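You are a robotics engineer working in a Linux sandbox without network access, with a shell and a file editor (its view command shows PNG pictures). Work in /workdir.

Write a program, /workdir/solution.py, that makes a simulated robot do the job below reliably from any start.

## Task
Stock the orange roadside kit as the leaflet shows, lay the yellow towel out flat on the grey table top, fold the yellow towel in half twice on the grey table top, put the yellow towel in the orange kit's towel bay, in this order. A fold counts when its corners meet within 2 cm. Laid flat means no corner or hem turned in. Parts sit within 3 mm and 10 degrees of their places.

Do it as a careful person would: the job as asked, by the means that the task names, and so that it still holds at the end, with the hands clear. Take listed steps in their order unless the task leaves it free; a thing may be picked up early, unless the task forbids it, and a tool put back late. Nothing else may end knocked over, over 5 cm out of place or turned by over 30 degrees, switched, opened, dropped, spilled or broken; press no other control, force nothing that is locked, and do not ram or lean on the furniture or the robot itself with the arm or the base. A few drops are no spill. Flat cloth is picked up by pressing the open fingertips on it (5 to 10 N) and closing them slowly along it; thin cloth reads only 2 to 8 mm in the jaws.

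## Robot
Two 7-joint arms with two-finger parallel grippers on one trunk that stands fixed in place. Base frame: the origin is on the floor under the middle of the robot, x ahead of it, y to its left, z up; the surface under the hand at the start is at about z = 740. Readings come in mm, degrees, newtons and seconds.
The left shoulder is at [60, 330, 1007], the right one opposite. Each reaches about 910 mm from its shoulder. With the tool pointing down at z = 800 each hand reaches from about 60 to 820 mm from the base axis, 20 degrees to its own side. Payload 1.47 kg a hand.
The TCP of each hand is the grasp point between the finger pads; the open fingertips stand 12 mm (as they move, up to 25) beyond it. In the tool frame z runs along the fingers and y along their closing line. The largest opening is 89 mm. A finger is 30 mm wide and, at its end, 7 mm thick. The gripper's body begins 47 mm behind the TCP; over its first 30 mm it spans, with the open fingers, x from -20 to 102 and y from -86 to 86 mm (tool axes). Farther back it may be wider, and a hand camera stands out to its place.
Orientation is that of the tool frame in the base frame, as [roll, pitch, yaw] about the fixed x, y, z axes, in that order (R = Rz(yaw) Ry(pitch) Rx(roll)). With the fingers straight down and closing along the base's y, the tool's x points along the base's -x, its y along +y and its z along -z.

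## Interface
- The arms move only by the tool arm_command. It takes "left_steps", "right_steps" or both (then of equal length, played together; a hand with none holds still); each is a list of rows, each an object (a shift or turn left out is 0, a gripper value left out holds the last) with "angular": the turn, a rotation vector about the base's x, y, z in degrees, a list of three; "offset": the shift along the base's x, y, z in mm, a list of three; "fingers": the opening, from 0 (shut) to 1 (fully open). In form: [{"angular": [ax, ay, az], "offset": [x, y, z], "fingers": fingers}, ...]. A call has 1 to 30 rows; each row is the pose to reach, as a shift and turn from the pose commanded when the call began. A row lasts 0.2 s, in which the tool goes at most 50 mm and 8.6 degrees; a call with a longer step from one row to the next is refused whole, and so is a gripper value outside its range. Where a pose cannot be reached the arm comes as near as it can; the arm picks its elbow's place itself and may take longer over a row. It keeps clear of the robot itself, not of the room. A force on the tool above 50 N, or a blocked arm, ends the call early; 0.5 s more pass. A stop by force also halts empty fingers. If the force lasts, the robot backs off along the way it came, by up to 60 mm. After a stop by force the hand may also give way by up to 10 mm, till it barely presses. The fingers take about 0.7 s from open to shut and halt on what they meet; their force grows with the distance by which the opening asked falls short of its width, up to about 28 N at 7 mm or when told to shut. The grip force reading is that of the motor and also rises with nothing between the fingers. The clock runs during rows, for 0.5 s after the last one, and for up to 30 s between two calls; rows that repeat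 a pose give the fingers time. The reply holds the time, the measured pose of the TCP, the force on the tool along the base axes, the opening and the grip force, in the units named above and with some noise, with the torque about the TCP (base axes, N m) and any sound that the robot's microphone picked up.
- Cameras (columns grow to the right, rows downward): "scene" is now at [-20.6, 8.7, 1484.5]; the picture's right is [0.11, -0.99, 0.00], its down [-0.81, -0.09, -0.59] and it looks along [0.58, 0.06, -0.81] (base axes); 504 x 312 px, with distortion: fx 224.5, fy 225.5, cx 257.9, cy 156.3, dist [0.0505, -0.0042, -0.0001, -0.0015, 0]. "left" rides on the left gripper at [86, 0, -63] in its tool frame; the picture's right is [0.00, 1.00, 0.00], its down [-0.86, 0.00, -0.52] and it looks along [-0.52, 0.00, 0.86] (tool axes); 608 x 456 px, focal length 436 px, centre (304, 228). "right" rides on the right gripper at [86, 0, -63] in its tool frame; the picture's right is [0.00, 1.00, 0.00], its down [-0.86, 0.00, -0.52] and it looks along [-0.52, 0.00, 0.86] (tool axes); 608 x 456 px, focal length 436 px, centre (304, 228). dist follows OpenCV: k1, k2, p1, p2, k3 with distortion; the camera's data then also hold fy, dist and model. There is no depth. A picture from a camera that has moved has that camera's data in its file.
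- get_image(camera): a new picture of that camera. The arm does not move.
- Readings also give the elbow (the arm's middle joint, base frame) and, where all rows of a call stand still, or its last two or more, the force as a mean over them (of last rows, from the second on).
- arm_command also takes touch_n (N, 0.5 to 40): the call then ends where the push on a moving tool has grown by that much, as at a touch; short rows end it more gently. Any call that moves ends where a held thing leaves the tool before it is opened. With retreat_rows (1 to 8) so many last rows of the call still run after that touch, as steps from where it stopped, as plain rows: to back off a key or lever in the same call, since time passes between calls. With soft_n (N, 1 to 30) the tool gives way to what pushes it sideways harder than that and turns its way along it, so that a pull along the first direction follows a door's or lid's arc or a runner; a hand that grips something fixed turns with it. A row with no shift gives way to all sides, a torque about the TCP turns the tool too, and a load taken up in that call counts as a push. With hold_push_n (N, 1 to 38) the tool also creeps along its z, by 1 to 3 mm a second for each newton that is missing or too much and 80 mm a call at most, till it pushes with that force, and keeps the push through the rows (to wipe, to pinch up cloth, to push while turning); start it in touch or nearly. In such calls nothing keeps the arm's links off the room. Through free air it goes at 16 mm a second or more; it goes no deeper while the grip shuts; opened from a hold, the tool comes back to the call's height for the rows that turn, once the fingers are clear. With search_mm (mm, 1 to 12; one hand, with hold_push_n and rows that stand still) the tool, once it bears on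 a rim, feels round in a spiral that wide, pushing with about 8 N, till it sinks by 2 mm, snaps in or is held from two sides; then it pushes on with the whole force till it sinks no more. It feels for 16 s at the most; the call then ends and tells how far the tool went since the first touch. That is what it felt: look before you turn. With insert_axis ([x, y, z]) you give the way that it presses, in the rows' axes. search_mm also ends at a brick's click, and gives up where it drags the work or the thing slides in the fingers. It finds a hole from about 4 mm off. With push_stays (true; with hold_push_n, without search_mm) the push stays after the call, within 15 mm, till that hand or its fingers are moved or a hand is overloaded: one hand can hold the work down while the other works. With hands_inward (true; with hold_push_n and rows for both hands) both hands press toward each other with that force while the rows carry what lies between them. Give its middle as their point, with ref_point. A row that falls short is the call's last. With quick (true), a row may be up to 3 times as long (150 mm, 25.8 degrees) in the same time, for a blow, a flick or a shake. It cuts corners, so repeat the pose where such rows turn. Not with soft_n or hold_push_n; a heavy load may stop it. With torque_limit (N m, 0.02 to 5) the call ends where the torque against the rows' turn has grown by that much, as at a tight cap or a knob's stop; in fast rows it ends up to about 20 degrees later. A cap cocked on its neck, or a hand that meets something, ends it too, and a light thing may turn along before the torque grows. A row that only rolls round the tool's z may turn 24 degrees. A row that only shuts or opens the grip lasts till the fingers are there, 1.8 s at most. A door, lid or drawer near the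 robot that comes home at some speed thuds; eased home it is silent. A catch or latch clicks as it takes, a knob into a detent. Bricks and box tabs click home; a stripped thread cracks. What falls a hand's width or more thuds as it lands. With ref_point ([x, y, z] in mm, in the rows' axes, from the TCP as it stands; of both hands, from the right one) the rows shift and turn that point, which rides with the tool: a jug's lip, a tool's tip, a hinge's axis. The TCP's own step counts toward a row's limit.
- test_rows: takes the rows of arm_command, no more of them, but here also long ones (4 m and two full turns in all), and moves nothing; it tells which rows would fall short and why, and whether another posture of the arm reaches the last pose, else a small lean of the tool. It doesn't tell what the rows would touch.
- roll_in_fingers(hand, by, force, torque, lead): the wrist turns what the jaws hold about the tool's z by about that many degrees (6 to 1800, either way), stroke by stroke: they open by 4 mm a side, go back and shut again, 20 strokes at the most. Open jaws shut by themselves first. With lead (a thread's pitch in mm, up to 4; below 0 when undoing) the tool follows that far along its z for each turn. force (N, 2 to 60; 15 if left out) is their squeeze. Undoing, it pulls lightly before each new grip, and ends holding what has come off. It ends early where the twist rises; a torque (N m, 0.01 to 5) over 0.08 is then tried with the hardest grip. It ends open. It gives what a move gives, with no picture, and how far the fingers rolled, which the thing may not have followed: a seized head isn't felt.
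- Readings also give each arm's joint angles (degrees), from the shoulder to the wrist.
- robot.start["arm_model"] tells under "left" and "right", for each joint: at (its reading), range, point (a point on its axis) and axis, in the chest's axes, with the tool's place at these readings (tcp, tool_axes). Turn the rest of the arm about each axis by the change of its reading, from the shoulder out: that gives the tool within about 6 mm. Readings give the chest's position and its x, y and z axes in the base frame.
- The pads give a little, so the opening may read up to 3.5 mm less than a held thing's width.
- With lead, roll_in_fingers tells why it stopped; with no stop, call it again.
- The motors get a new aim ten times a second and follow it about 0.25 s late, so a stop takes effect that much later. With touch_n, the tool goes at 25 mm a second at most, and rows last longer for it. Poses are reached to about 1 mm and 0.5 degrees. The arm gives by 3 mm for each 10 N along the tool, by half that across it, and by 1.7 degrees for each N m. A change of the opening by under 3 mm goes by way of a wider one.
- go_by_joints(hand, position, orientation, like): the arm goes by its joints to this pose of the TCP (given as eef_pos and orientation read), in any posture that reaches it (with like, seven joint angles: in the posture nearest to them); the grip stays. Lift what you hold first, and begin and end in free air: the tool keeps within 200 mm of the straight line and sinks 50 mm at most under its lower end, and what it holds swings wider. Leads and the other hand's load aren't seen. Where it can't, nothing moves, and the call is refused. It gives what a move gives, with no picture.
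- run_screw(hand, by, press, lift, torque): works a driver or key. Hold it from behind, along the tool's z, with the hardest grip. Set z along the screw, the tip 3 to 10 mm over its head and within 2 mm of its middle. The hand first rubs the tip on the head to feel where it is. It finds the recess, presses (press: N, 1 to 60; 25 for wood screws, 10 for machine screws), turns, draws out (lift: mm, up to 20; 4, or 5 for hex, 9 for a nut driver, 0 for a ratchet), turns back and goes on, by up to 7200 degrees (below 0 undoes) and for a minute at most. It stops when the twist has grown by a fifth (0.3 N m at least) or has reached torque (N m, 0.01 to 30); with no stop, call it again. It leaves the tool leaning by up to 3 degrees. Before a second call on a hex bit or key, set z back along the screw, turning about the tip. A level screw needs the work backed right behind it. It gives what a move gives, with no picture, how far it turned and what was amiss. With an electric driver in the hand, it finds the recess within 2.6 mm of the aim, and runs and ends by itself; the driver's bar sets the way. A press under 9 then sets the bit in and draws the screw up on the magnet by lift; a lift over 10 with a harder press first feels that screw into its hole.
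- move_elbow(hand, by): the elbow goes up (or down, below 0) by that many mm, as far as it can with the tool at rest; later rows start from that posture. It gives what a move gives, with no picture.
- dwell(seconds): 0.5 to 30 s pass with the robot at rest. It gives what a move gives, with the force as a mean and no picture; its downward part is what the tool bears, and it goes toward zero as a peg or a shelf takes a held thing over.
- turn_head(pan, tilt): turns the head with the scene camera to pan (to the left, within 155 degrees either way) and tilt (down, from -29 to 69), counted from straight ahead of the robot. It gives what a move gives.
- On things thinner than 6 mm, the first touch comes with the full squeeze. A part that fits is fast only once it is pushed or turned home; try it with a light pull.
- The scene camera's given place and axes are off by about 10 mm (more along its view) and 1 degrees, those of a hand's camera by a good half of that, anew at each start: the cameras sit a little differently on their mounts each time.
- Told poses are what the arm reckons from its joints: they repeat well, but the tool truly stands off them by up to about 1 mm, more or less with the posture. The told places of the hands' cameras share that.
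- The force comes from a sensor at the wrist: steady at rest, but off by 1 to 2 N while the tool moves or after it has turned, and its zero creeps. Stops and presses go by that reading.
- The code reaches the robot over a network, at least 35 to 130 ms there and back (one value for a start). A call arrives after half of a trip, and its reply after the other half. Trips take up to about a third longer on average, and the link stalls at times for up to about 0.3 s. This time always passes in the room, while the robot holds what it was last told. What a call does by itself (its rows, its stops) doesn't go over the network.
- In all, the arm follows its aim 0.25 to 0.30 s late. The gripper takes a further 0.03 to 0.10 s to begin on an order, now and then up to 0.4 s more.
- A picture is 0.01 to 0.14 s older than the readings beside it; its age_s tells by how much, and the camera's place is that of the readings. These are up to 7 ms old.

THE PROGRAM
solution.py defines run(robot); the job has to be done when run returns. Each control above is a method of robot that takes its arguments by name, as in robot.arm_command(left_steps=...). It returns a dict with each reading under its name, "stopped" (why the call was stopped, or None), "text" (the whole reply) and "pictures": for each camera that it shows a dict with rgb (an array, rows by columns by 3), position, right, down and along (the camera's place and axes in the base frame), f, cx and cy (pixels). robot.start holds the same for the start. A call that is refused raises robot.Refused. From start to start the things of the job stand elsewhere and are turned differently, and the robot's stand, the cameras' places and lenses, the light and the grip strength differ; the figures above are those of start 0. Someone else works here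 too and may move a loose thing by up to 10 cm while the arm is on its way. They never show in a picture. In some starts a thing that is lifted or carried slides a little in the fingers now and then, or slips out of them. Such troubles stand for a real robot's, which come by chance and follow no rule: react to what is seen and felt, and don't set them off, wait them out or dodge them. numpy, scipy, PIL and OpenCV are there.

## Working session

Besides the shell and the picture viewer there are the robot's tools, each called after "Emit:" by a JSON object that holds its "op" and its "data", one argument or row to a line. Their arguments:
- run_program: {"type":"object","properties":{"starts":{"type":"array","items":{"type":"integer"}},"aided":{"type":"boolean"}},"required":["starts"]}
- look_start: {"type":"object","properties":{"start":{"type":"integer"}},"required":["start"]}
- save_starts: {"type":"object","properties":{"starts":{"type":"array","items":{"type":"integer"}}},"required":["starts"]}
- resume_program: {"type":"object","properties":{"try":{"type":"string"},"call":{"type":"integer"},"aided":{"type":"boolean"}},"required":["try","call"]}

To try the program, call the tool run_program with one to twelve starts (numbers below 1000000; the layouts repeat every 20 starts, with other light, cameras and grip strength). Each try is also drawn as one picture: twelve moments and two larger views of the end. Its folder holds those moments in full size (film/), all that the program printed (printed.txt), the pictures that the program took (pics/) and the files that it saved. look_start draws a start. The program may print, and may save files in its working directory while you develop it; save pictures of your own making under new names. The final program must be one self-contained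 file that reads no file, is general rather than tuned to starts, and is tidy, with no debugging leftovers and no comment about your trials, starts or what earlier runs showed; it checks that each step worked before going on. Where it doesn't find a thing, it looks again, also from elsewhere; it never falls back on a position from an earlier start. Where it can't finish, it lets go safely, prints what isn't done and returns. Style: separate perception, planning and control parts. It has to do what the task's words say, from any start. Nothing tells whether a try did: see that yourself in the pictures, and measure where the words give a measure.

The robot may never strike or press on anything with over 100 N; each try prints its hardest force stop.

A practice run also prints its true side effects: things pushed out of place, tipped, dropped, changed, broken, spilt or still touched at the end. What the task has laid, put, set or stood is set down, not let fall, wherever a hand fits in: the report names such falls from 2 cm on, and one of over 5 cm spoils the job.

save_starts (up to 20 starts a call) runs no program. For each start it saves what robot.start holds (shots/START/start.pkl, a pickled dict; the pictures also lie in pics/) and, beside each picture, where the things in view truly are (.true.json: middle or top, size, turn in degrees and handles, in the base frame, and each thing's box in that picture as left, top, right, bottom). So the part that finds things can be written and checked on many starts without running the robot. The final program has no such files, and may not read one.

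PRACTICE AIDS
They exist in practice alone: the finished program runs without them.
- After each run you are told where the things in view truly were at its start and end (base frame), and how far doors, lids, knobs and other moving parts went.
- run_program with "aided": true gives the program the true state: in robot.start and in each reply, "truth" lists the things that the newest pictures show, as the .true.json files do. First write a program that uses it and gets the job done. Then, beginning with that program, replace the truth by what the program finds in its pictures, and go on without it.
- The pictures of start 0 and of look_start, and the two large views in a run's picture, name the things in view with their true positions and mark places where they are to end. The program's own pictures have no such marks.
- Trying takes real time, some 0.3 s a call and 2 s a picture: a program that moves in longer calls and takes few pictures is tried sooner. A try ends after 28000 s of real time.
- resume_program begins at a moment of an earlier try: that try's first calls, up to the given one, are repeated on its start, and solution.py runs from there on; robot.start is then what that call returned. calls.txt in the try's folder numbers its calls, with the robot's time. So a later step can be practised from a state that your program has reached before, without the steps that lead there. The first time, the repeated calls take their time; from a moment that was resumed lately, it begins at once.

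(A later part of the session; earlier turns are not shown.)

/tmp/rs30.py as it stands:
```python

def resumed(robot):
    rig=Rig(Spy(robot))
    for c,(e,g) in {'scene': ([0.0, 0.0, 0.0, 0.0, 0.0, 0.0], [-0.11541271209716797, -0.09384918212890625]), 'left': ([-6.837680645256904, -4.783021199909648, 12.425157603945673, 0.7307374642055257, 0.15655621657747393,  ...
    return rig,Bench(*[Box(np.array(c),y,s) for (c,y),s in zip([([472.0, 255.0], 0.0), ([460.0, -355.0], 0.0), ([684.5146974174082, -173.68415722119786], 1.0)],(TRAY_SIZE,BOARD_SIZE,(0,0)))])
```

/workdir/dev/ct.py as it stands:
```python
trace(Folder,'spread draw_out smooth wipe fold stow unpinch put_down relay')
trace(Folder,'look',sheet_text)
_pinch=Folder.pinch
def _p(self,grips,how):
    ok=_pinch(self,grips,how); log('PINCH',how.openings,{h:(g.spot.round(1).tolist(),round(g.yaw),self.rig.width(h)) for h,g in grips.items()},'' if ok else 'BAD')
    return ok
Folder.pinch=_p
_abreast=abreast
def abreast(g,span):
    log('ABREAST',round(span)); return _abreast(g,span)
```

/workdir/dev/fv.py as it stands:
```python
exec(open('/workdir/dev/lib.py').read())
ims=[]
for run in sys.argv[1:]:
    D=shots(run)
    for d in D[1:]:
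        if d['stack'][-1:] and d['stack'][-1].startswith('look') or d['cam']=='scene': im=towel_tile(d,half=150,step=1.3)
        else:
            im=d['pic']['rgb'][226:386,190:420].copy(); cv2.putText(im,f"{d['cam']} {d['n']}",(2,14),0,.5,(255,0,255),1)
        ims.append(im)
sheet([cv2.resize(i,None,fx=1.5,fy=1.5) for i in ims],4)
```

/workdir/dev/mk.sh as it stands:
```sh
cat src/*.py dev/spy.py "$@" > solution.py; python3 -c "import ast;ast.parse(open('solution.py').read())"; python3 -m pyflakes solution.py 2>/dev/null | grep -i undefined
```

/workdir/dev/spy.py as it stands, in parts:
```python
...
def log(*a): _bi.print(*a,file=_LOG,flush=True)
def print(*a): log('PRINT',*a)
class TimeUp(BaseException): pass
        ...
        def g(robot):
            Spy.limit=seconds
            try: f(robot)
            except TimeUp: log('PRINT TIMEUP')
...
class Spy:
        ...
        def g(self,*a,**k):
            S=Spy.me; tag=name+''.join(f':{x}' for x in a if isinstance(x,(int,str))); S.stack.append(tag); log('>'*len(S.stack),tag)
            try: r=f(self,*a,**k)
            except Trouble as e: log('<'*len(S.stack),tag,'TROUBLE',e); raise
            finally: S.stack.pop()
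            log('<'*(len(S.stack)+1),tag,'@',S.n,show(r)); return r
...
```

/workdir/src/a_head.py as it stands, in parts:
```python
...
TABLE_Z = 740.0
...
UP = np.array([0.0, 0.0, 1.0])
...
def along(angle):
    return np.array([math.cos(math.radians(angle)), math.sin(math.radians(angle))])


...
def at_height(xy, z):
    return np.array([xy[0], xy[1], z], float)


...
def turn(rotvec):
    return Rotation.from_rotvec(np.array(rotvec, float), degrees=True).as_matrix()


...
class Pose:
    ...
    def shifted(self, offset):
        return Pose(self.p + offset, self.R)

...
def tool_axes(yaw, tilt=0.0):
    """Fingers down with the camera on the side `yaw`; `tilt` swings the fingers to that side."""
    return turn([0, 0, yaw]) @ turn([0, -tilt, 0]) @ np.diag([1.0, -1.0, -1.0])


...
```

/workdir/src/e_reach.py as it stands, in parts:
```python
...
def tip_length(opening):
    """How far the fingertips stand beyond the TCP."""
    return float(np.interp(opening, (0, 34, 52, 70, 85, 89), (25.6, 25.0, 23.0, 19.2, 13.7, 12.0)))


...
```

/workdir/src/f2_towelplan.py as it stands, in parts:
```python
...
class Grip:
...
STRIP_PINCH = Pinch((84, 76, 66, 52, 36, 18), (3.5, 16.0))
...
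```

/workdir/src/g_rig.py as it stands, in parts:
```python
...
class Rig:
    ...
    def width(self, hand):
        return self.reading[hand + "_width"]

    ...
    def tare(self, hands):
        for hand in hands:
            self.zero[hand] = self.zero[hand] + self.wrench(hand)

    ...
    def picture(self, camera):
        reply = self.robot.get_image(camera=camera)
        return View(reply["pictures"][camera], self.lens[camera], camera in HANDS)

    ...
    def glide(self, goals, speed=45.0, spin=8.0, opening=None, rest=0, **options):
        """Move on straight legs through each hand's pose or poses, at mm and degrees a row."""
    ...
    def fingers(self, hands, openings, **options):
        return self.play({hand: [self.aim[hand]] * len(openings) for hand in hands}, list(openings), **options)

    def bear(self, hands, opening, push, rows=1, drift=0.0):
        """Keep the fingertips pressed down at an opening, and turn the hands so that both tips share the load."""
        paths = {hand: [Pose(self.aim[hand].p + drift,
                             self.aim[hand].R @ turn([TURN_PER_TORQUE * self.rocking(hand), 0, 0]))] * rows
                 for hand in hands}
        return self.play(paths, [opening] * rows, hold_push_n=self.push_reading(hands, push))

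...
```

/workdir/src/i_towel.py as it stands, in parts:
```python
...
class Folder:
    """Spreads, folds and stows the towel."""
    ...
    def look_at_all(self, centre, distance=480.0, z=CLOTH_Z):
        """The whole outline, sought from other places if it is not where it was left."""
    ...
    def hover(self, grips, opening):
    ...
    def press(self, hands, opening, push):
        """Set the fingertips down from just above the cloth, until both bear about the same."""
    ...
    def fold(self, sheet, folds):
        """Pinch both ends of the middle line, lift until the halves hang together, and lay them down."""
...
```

View /tmp/m.png

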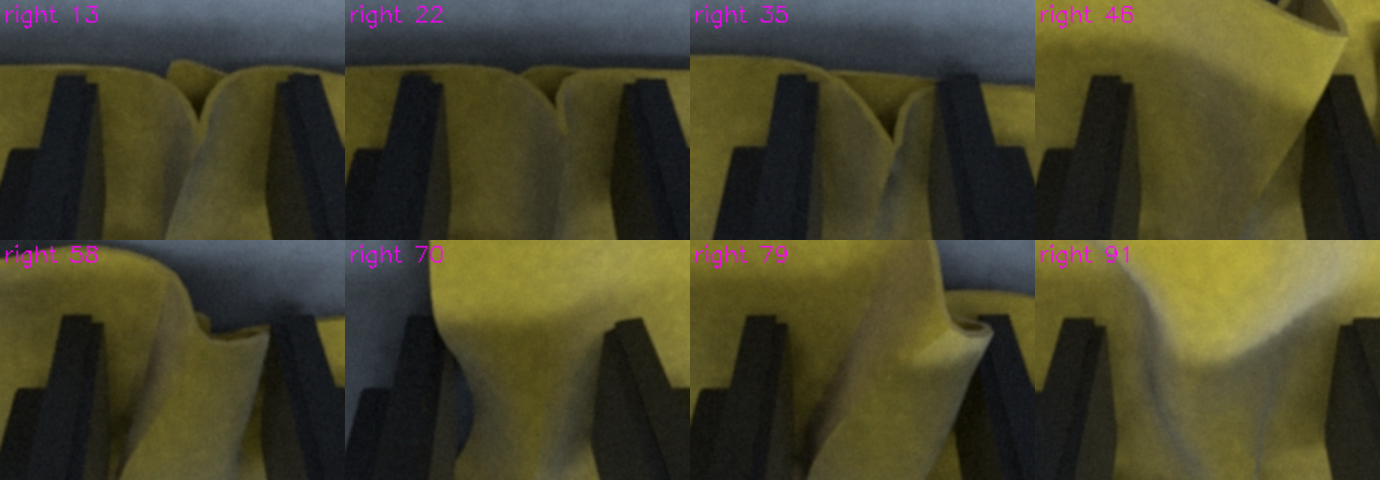

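```bash
cd /workdir; cat > /tmp/e0.py <<'EOF'
SECOND_FOLD = ((-240, 155, 0), (-227, 132, 0), (-160, 118, 10), (-95, 90, 30), (-48, 55, 42), (0, 32, 42))
def two_step(self,grips,how):
    if how is not STRIP_PINCH: return _p(self,grips,how)
    rig=self.rig; self.hover(grips,62)
    for h,ops in(('left',OPS_L),('right',OPS_R)):
        if ops[0]!=62: rig.fingers([h],[ops[0]]*3); rig.tare([h])
        rig.picture('right')
        self.press([h],ops[0],10)
        for o in ops[1:]:
            rig.bear([h],o,10)
            if h=='right': rig.picture('right')
        rig.fingers([h],[0])
        rig.glide({h: rig.aim[h].shifted(LIFT*UP)},speed=10)
    rig.picture('right')
    log('PINCH',how.openings,{h:(g.spot.round(1).tolist(),round(g.yaw),self.rig.width(h)) for h,g in grips.items()})
    return True
Folder.pinch=two_step
def run(robot):
    rig,bench=resumed(robot); F=Folder(rig,bench)
    try: F.fold(F.look_at_all(bench.middle,430),2)
    except Trouble as e: print(e)
EOF
cat > /tmp/e.py <<'EOF'
OPS_L=OPS_R=(62,46,31,15); LIFT=20
EOF
sh dev/mk.sh dev/ct.py /tmp/rs30.py /tmp/e0.py /tmp/e.py; sed -i 's/fx=1.5,fy=1.5/fx=1.2,fy=1.2/; s/half=150,step=1.3/half=120,step=1.5/' dev/fv.py
```

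```text
(no output)
```

Emit:
{"op": "resume_program", "data": {
  "try": "031_start30",
  "call": 119,
  "aided": true
}}

```text
start 30: the program ran to its end; ended at 276 s after 40 calls; force stops 0; side effects: none; picture: runs/047_start30/film.png
truly, at the start (base frame, mm): green grease pot middle [312.0, -256.0, 764.0], turned -8.0 degrees; red tape roll middle [522.0, -519.0, 749.0], turned 96.0 degrees; spare wheel bearing middle [620.0, -326.0, 756.0], turned -131.0 degrees; yellow paste bottle middle [604.0, -496.0, 774.0], turned 63.0 degrees; gold wheel nut middle [419.0, -475.0, 755.0], turned -121.0 degrees; gold wheel nut middle [431.0, -364.0, 764.0], turned -80.0 degrees; gold wheel nut middle [641.0, -217.0, 755.0], turned -47.0 degrees; blue penlight middle [371.0, -519.0, 778.0], turned 18.0 degrees; yellow towel middle [486.0, -63.0, 754.0], its own corners [[509.0, 43.0, 741.0], [605.0, -84.0, 741.0], [531.0, -170.0, 741.0], [427.0, -82.0, 741.0]], 38% lying open; grey table top top [620.0, -55.0, 740.0], turned -90.0 degrees; orange kit's towel bay top [407.0, 255.0, 744.0], turned -90.0 degrees; orange kit tray middle [472.0, 255.0, 750.0], turned -90.0 degrees; spares board middle [460.0, -355.0, 744.0], turned -90.0 degrees
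truly, at the end (base frame, mm): green grease pot middle [312.0, -256.0, 764.0], turned -8.0 degrees; red tape roll middle [522.0, -519.0, 749.0], turned 96.0 degrees; spare wheel bearing middle [620.0, -326.0, 756.0], turned -131.0 degrees; yellow paste bottle middle [604.0, -496.0, 774.0], turned 63.0 degrees; gold wheel nut middle [419.0, -475.0, 755.0], turned -121.0 degrees; gold wheel nut middle [431.0, -364.0, 764.0], turned -80.0 degrees; gold wheel nut middle [641.0, -217.0, 755.0], turned -47.0 degrees; blue penlight middle [371.0, -519.0, 778.0], turned 18.0 degrees; yellow towel middle [371.0, -45.0, 745.0], its own corners [[307.0, -119.0, 741.0], [296.0, -101.0, 741.0], [307.0, -119.0, 744.0], [308.0, -120.0, 743.0]], 26% lying open; orange kit's towel bay top [407.0, 255.0, 744.0], turned -90.0 degrees; spares board middle [460.0, -355.0, 744.0], turned -90.0 degrees
```

```bash
cd /workdir; grep -h "TOWEL\|SHEET\|PINCH\|PRINT" runs/047_start30/log.txt | cut -c1-130; python3 dev/fv.py 047_start30
```

```text
  # 3 get_image left TOWEL [[381, 87, 741], [374, 85, 743], [376, -212, 745], [378, -207, 743]] 0.51 752.0
< look:left:0:31:430 @ 3 SHEET c[446.8 -64.4] yaw 0.4 size[147.9 296.8] share 0.509 over 2.1 gaps[ 3.   1.6 -1.1  1.3] whole True
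  # 8 get_image right TOWEL [[381, 87, 741], [374, 85, 743], [376, -212, 745], [378, -207, 743]] 0.51 752.0
  # 18 get_image right TOWEL [[405, 84, 741], [399, 82, 743], [407, -212, 746], [407, -207, 743]] 0.47 772.0
  # 22 get_image right TOWEL [[401, 79, 741], [394, 74, 743], [399, -201, 745], [399, -196, 743]] 0.45 775.0
  # 24 get_image right TOWEL [[395, 71, 741], [389, 67, 743], [394, -192, 745], [393, -188, 743]] 0.43 776.0
  # 26 get_image right TOWEL [[387, 63, 741], [382, 58, 743], [389, -187, 745], [389, -183, 743]] 0.42 775.0
  # 29 get_image right TOWEL [[379, 59, 741], [370, 41, 743], [388, -196, 745], [388, -191, 743]] 0.41 780.0
PINCH (84, 76, 66, 52, 36, 18) {'left': ([513.8, -63.9], 0, 5.6), 'right': ([388.8, -64.8], 180, 4.3)}
  # 40 get_image left TOWEL [[307, -119, 741], [296, -101, 741], [307, -119, 744], [308, -120, 743]] 0.26 760.0
<< look:left:0:31:430 @ 40 SHEET c[374.6 -45.5] yaw 1.2 size[147.9 149.4] share 0.255 over 4.2 gaps[ 6.4 -0.7  5.2  2.1] whole Tru
```

View /tmp/m.png

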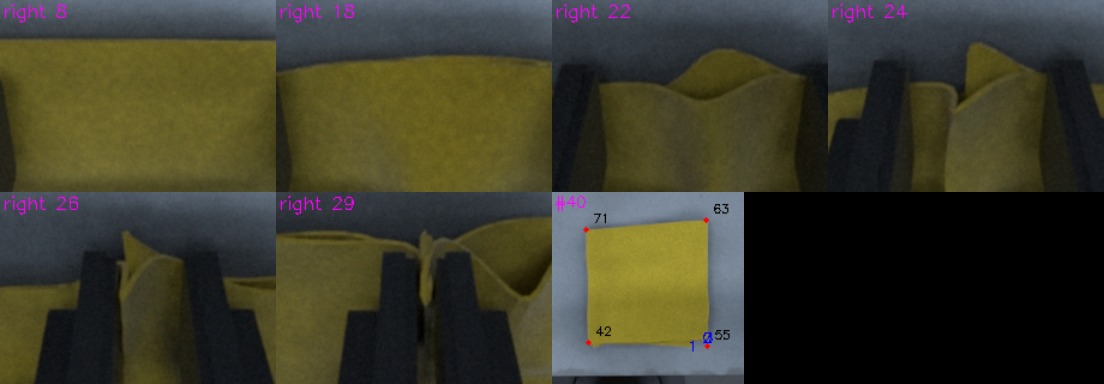

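```bash
cd /workdir && python3 - <<'EOF'
s=open('/tmp/e0.py').read()
s=s.replace("self.hover(grips,62)","self.hover(grips,OPS_L[0])")
s=s.replace("        if ops[0]!=62: rig.fingers([h],[ops[0]]*3); rig.tare([h])\n","""        if h=='right':
            l=grips['left']; rig.glide({'left':Pose(rig.aim['left'].p,tool_axes(l.yaw,-LEAN))})
            grips[h]=Grip(grips[h].spot+along(l.yaw)*DEEPER,grips[h].yaw)
            rig.glide({h:Pose(at_height(grips[h].spot,TABLE_Z+tip_length(ops[0])+10),rig.aim[h].R)},opening=ops[0],speed=10,rest=3); rig.tare([h])
""")
s+='''
_sfp=second_fold_path
def second_fold_path(g,b):
    P=_sfp(g,b); P['left']=[Pose(p.p,p.R@turn([0,-LEAN,0])) for p in P['left']]
    return {h:[p.shifted([40,0,0]) for p in P[h]] for h in P}
'''
open('/tmp/e0.py','w').write(s)
exec(open('/workdir/dev/lib.py').read())
print(tool_axes(0,-15).round(2)[:,2]*100,(tool_axes(0)@turn([0,-15,0])).round(2)[:,2]*100)
EOF
```

```text
[-26.   0. -97.] [-26.   0. -97.]
```

```bash
cd /workdir && ls && wc -l src/*
```

```text
dev
pics
runs
shots
solution.py
src
start0
   133 src/a_head.py
   218 src/b_camera.py
   117 src/c1_scene.py
   277 src/c2_parts.py
   206 src/d1_towelsee.py
    89 src/d2_bench.py
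    92 src/e_reach.py
    64 src/f0_bench.py
   156 src/f1_partplan.py
   209 src/f2_towelplan.py
   206 src/g_rig.py
   210 src/h_stock.py
   229 src/i_towel.py
    57 src/j_job.py
  2263 total
```

```bash
cd /workdir && cat src/i_towel.py src/j_job.py
```

```text
# =============================================================================
# Control: the towel
# =============================================================================

class Folder:
    """Spreads, folds and stows the towel."""

    def __init__(self, rig, bench):
        self.rig, self.bench = rig, replace(bench, towel=None)

    def look(self, hand, centre, yaw, tilt, distance, z=CLOTH_Z):
        self.rig.travel({hand: viewing(at_height(centre, TABLE_Z), yaw, tilt, distance)}, FULL_OPENING, rest=2)
        return find_towel(self.rig.picture(hand), z)

    def look_at_all(self, centre, distance=480.0, z=CLOTH_Z):
        """The whole outline, sought from other places if it is not where it was left."""
        self.rig.park("right")
        for _ in range(3):
            sheet = self.look("left", centre, 0, 31, distance, z)
            if sheet and sheet.whole:
                return sheet
            if not sheet:
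                self.rig.park("left")
            seen = sheet or find_towel(self.rig.picture("scene"))
            centre, distance = seen.box.centre - [25, 0] if seen else self.bench.middle, 520.0
        if not sheet:
            raise Trouble("the towel is not in sight")
        return sheet

    def hover(self, grips, opening):
        def above(height, apart=0.0):
            return {hand: leaned(hand, Pose(at_height(grip.spot + apart * SIDE[hand], self.bench.floor(grip.spot) + height),
                                            tool_axes(grip.yaw)), 5) for hand, grip in grips.items()}

        close = len(grips) == 2 and grips["left"].spot[1] - grips["right"].spot[1] < 200
        self.rig.travel(above(170, np.array([0.0, 110.0])) if close else above(130), opening)
        if close:
            self.rig.move(above(110))
        self.rig.move(above(tip_length(opening) + 10), speed=28, rest=3)
        self.rig.tare(grips)

    def press(self, hands, opening, push):
        """Set the fingertips down from just above the cloth, until both bear about the same."""
        rig = self.rig
        rig.glide({hand: rig.aim[hand].shifted(-8 * UP) for hand in hands})
        rig.fingers(hands, [opening] * 3, hold_push_n=rig.push_reading(hands, push))
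        for _ in range(4):
            if all(abs(rig.rocking(hand)) < 0.06 and rig.force(hand)[2] > 0.6 * push for hand in hands):
                break
            rig.bear(hands, opening, push, rows=2)

    def pinch(self, grips, how):
        """Gather a ridge, clamp it and lift it a little; tells if all grips are good."""
        rig = self.rig
        self.hover(grips, how.openings[0])
        self.press(grips, how.openings[0], how.push)
        for opening in how.openings[1:]:
            rig.bear(grips, opening, how.push)
        rig.fingers(grips, [0])
        rig.glide({hand: rig.aim[hand].shifted(20 * UP) for hand in grips}, speed=10)
        return all(how.widths[0] < rig.width(hand) < how.widths[1] for hand in grips)

    def unpinch(self, hands, drift=(0.0, 0.0)):
        """Set a ridge down and spread it out with the fingertips, which meanwhile drift to one side."""
        rig = self.rig
        rig.glide({hand: Pose(at_height(rig.aim[hand].p, self.bench.floor(rig.aim[hand].p) + 36),
                              tool_axes(tool_yaw(rig.aim[hand].R))) for hand in hands}, speed=10, rest=3)
        rig.tare(hands)
        rig.glide({hand: rig.aim[hand].shifted(-7 * UP) for hand in hands})
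        rig.fingers(hands, [10])
        rig.bear(hands, 10, 8, rows=2)
        for opening in (28, 46, 58):
            rig.bear(hands, opening, 8, drift=at_height(drift, 0) / 3)
        rig.glide({hand: leaned(hand, rig.aim[hand].raised(TABLE_Z + 140)) for hand in hands}, speed=25)

    def part_hands(self):
        aim = self.rig.aim
        self.rig.glide({hand: leaned(hand, aim[hand].shifted([0, 90 * SIDE[hand], 0]).raised(TABLE_Z + 180))
                        if aim[hand].p[2] < TABLE_Z + 180 else aim[hand] for hand in HANDS})

    def release(self, hands, opening):
        """Open, and draw the fingers off the cloth along their own length, the hands parting a little."""
        rig = self.rig
        rig.fingers(hands, [opening])
        middle = np.mean([rig.aim[hand].p for hand in hands], axis=0)
        paths = {}
        for hand in hands:
            aim, outward = rig.aim[hand], unit(rig.aim[hand].p - middle)
            paths[hand] = [aim.shifted(8 * outward - 62 * aim.R[:, 2]),
                           Pose(at_height(aim.p + 25 * outward, TABLE_Z + 150), tool_axes(tool_yaw(aim.R)))]
        rig.glide({hand: [leaned(hand, pose, 5) for pose in path] for hand, path in paths.items()}, speed=22)

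    def put_down(self):
        """Lower whatever cloth the hands hold onto the table and let go of it."""
        rig = self.rig
        holding = [hand for hand in HANDS if 0.6 < rig.width(hand) < 18]
        if len(holding) == 1:
            rig.park(OTHER[holding[0]])
        if holding:
            middle = np.mean([rig.pose(hand).p[:2] for hand in holding], axis=0)
            grips = {hand: Grip(rig.pose(hand).p[:2] - middle, tool_yaw(rig.pose(hand).R)) for hand in holding}
            height = max(rig.pose(holding[0]).p[2] - TABLE_Z, 120)
            rig.glide(stroke(grips, self.bench.middle, 0, ((-80, height, 0), (30, 45, 0))), speed=25)
            self.release(holding, 50)

    def move_aside(self):
        """Take the towel off whatever it may cover."""
        sheet = self.look_at_all(self.bench.middle)
        hand, grip, _ = drawing_grips(sheet, self.bench, []) or (None, None, None)
        if not hand:
            raise Trouble("no corner of the towel is within reach")
        self.rig.park(OTHER[hand])
        if self.pinch({hand: grip}, CORNER_PINCH):
            self.rig.move({hand: aside_path(hand, grip, sheet, self.bench)}, speed=18)
        self.unpinch([hand])

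    def draw_out(self, sheet, hand, grip, goal, hang):
        self.rig.park(OTHER[hand])
        if self.pinch({hand: grip}, CORNER_PINCH):
            self.rig.move({hand: drawing_path(hand, grip, goal, sheet, self.bench, hang)}, speed=25)
            self.unpinch([hand])

    def relay(self, sheet, grips, turn_over):
        """Hang the towel from two grips, draw it taut, and trail it onto the table; gives where the grips end."""
        rig, middle = self.rig, self.bench.middle
        if not self.pinch(grips, CORNER_PINCH):
            self.unpinch(HANDS)
            return grip_frame(grips).centre
        way = 180.0 * ((grip_frame(grips).local(sheet.outline.mean(axis=0))[0] > 0) != turn_over)
        rig.move(hanging_path(grips, middle, way), speed=30, rest=2)
        slack = 340 - norm(rig.aim["left"].p - rig.aim["right"].p)
        rig.glide({hand: rig.aim[hand].shifted([0, SIDE[hand] * slack / 2, 0]) for hand in HANDS}, speed=4, touch_n=2.0)
        if min(rig.width(hand) for hand in HANDS) < 0.6:
            raise Trouble("the towel slipped out of a hand")
        taut = abreast(in_frame(grips, grip_frame(grips)), norm(rig.aim["left"].p - rig.aim["right"].p) - 5)
        rig.move(stroke(taut, middle, way, LAY), speed=25)
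        self.unpinch(HANDS, along(way) * 36)
        return middle + along(way) * LAY[-1][0]

    def wipe(self, hand, grips, last):
        """Stroke along a hem with light fingertips while the other hand holds its far end down."""
        rig = self.rig
        self.hover(grips, WIPE_OPENING)
        self.press([OTHER[hand]], WIPE_OPENING, 12)
        self.press([hand], WIPE_OPENING, WIPE_PUSH)
        rig.shift(hand, at_height(last - grips[hand].spot, 0), speed=7, hold_push_n=rig.push_reading([hand], WIPE_PUSH))
        rig.glide({hand: leaned(hand, rig.aim[hand].raised(TABLE_Z + 130)) for hand in HANDS}, speed=25)
        self.part_hands()

    def smooth(self, sheet):
        """Wipe out the flaws of an open towel, each twice at most; gives the towel as it then lies."""
        wiped = []
        while lies_open(sheet):
            plans = {index: wiping_grips(sheet, index, axis, self.bench) for index, axis in sheet.flaws.items()}
            index = next((index for index in plans if plans[index] and wiped.count(index) < 2), None)
            if index is None:
                break
            self.wipe(*plans[index])
            wiped.append(index)
            sheet = self.look_at_all(self.bench.middle)
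        return sheet

    def spread(self):
        """Hang and lay the towel until it is flat.

        It is turned over where a flap may be tucked under, and hung from one corner where plies keep together.
        """
        tried, turn_over, heaped = [], True, 0
        for _ in range(12):
            sheet = self.smooth(self.look_at_all(self.bench.middle))
            if lies_flat(sheet):
                return sheet
            heaped = heaped + 1 if sheet.share < 0.6 else 0
            turn_over = turn_over or (lies_open(sheet) and bool(sheet.flaws))
            score, grips = spreading_grips(sheet, self.bench, tried[-2:])
            drawing = drawing_grips(sheet, self.bench, tried[-2:])
            hang = heaped > 3 or (not grips if tried else sheet.share < 0.31)
            if drawing and (hang or not grips or (sheet.share < 0.45 and score < 100 and not tried)):
                self.draw_out(sheet, *drawing, hang)
                tried, turn_over, heaped = tried + [drawing[1].spot], True, 1
            elif grips:
                tried, turn_over = tried[-1:] * (sheet.share < 0.45) + [self.relay(sheet, grips, turn_over)], False
            else:
                raise Trouble("no corner of the towel is within reach")
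            self.part_hands()
        raise Trouble("the towel does not lie flat")

    def take(self, sheet, folds, plan_grips, how):
        """Pinch a towel that lies tidily with so many folds; gives it as last seen, and the grips."""
        for _ in range(4):
            grips = plan_grips(sheet.box)
            if not all(can_pinch(hand, grip, self.bench, how.openings[0]) for hand, grip in grips.items()):
                raise Trouble("the towel lies where it cannot be pinched")
            if self.pinch(grips, how):
                return sheet, grips
            self.unpinch(grips)
            self.part_hands()
            sheet = self.look_at_all(sheet.box.centre)
            if not (lies_folded(sheet, folds) if folds else lies_flat(sheet)):
                raise Trouble("a pinch has rumpled the towel")
        raise Trouble("the towel could not be pinched")

    def fold(self, sheet, folds):
        """Pinch both ends of the middle line, lift until the halves hang together, and lay them down."""
        rig = self.rig
        plan_grips, how, plan_path = {1: (first_fold_grips, HEM_PINCH, first_fold_path),
                                      2: (second_fold_grips, STRIP_PINCH, second_fold_path)}[folds]
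        sheet, grips = self.take(sheet, folds - 1, plan_grips, how)
        paths = plan_path(in_frame(grips, sheet.box), self.bench)
        rig.move({hand: [rig.aim[hand].raised(path[0].p[2]), path[0]] for hand, path in paths.items()}, speed=25, rest=2)
        rig.move({hand: path[1:] for hand, path in paths.items()}, speed=20)
        self.release(HANDS, 22)
        self.part_hands()
        sheet = self.look_at_all(np.mean([pose.p for path in paths.values() for pose in path[-3:]], axis=0), 430)
        if not lies_folded(sheet, folds):
            raise Trouble("the corners of a fold do not meet")
        return sheet

    def stow(self, sheet):
        """Scoop up the last crease and draw the towel over the rim into its bay."""
        bay = self.bench.bay
        self.take(sheet, 2, scoop_grip, CREASE_SCOOP)
        self.rig.move(stroke({"left": Grip(np.zeros(2), bay.yaw)}, bay.apply([-6, 0]), bay.yaw + 90, STOW), speed=20)
        self.release(["left"], 22)
        sheet = self.look_at_all(bay.centre, 380, CLOTH_Z + 6)
        if not lies_folded(sheet, 2) or max(outside_by(bay.corners, point) for point in sheet.outline) > 3:
            raise Trouble("the towel does not lie folded in its bay")


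# =============================================================================
# Control: the job
# =============================================================================

STEPS = ("stock the kit", "lay the towel out flat", "fold the towel twice", "put the towel in its bay")


class Job:
    """Takes the steps in their order, and starts over from a new survey when one has not worked."""

    def __init__(self, robot):
        self.rig = Rig(robot)
        self.surveyor = Surveyor(self.rig)
        self.folder = None
        self.done = 0

    def attempt(self):
        bench, empty = self.surveyor.survey()
        self.folder, self.done = Folder(self.rig, bench), 0
        while empty:
            if Stocker(self.rig, bench).stock(empty) == empty:
                self.folder.move_aside()
                raise Trouble(f"no {empty[0].name} is in sight and within reach")
            bench, still_empty = self.surveyor.survey()
            if len(still_empty) >= len(empty):
                raise Trouble("a part does not sit in its hole")
            self.folder, empty = Folder(self.rig, bench), still_empty
        self.done = 1
        sheet = self.folder.spread()
        self.done = 2
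        sheet = self.folder.fold(self.folder.fold(sheet, 1), 2)
        self.done = 3
        self.folder.stow(sheet)
        self.done = 4

    def clear_hands(self):
        if self.folder:
            self.folder.put_down()
        for hand in HANDS:
            self.rig.park(hand)


def run(robot):
    job, setbacks = Job(robot), []
    for _ in range(16):
        try:
            job.attempt()
        except (Trouble, robot.Refused) as trouble:
            setbacks.append(str(trouble))
            print(f"Setback: {trouble}.")
        job.clear_hands()
        if job.done == len(STEPS):
            print("The job is done.")
            return
        if setbacks[-5:].count(setbacks[-1]) == 5:
            break
    print(f"Not done: {', '.join(STEPS[job.done:])}.")
```

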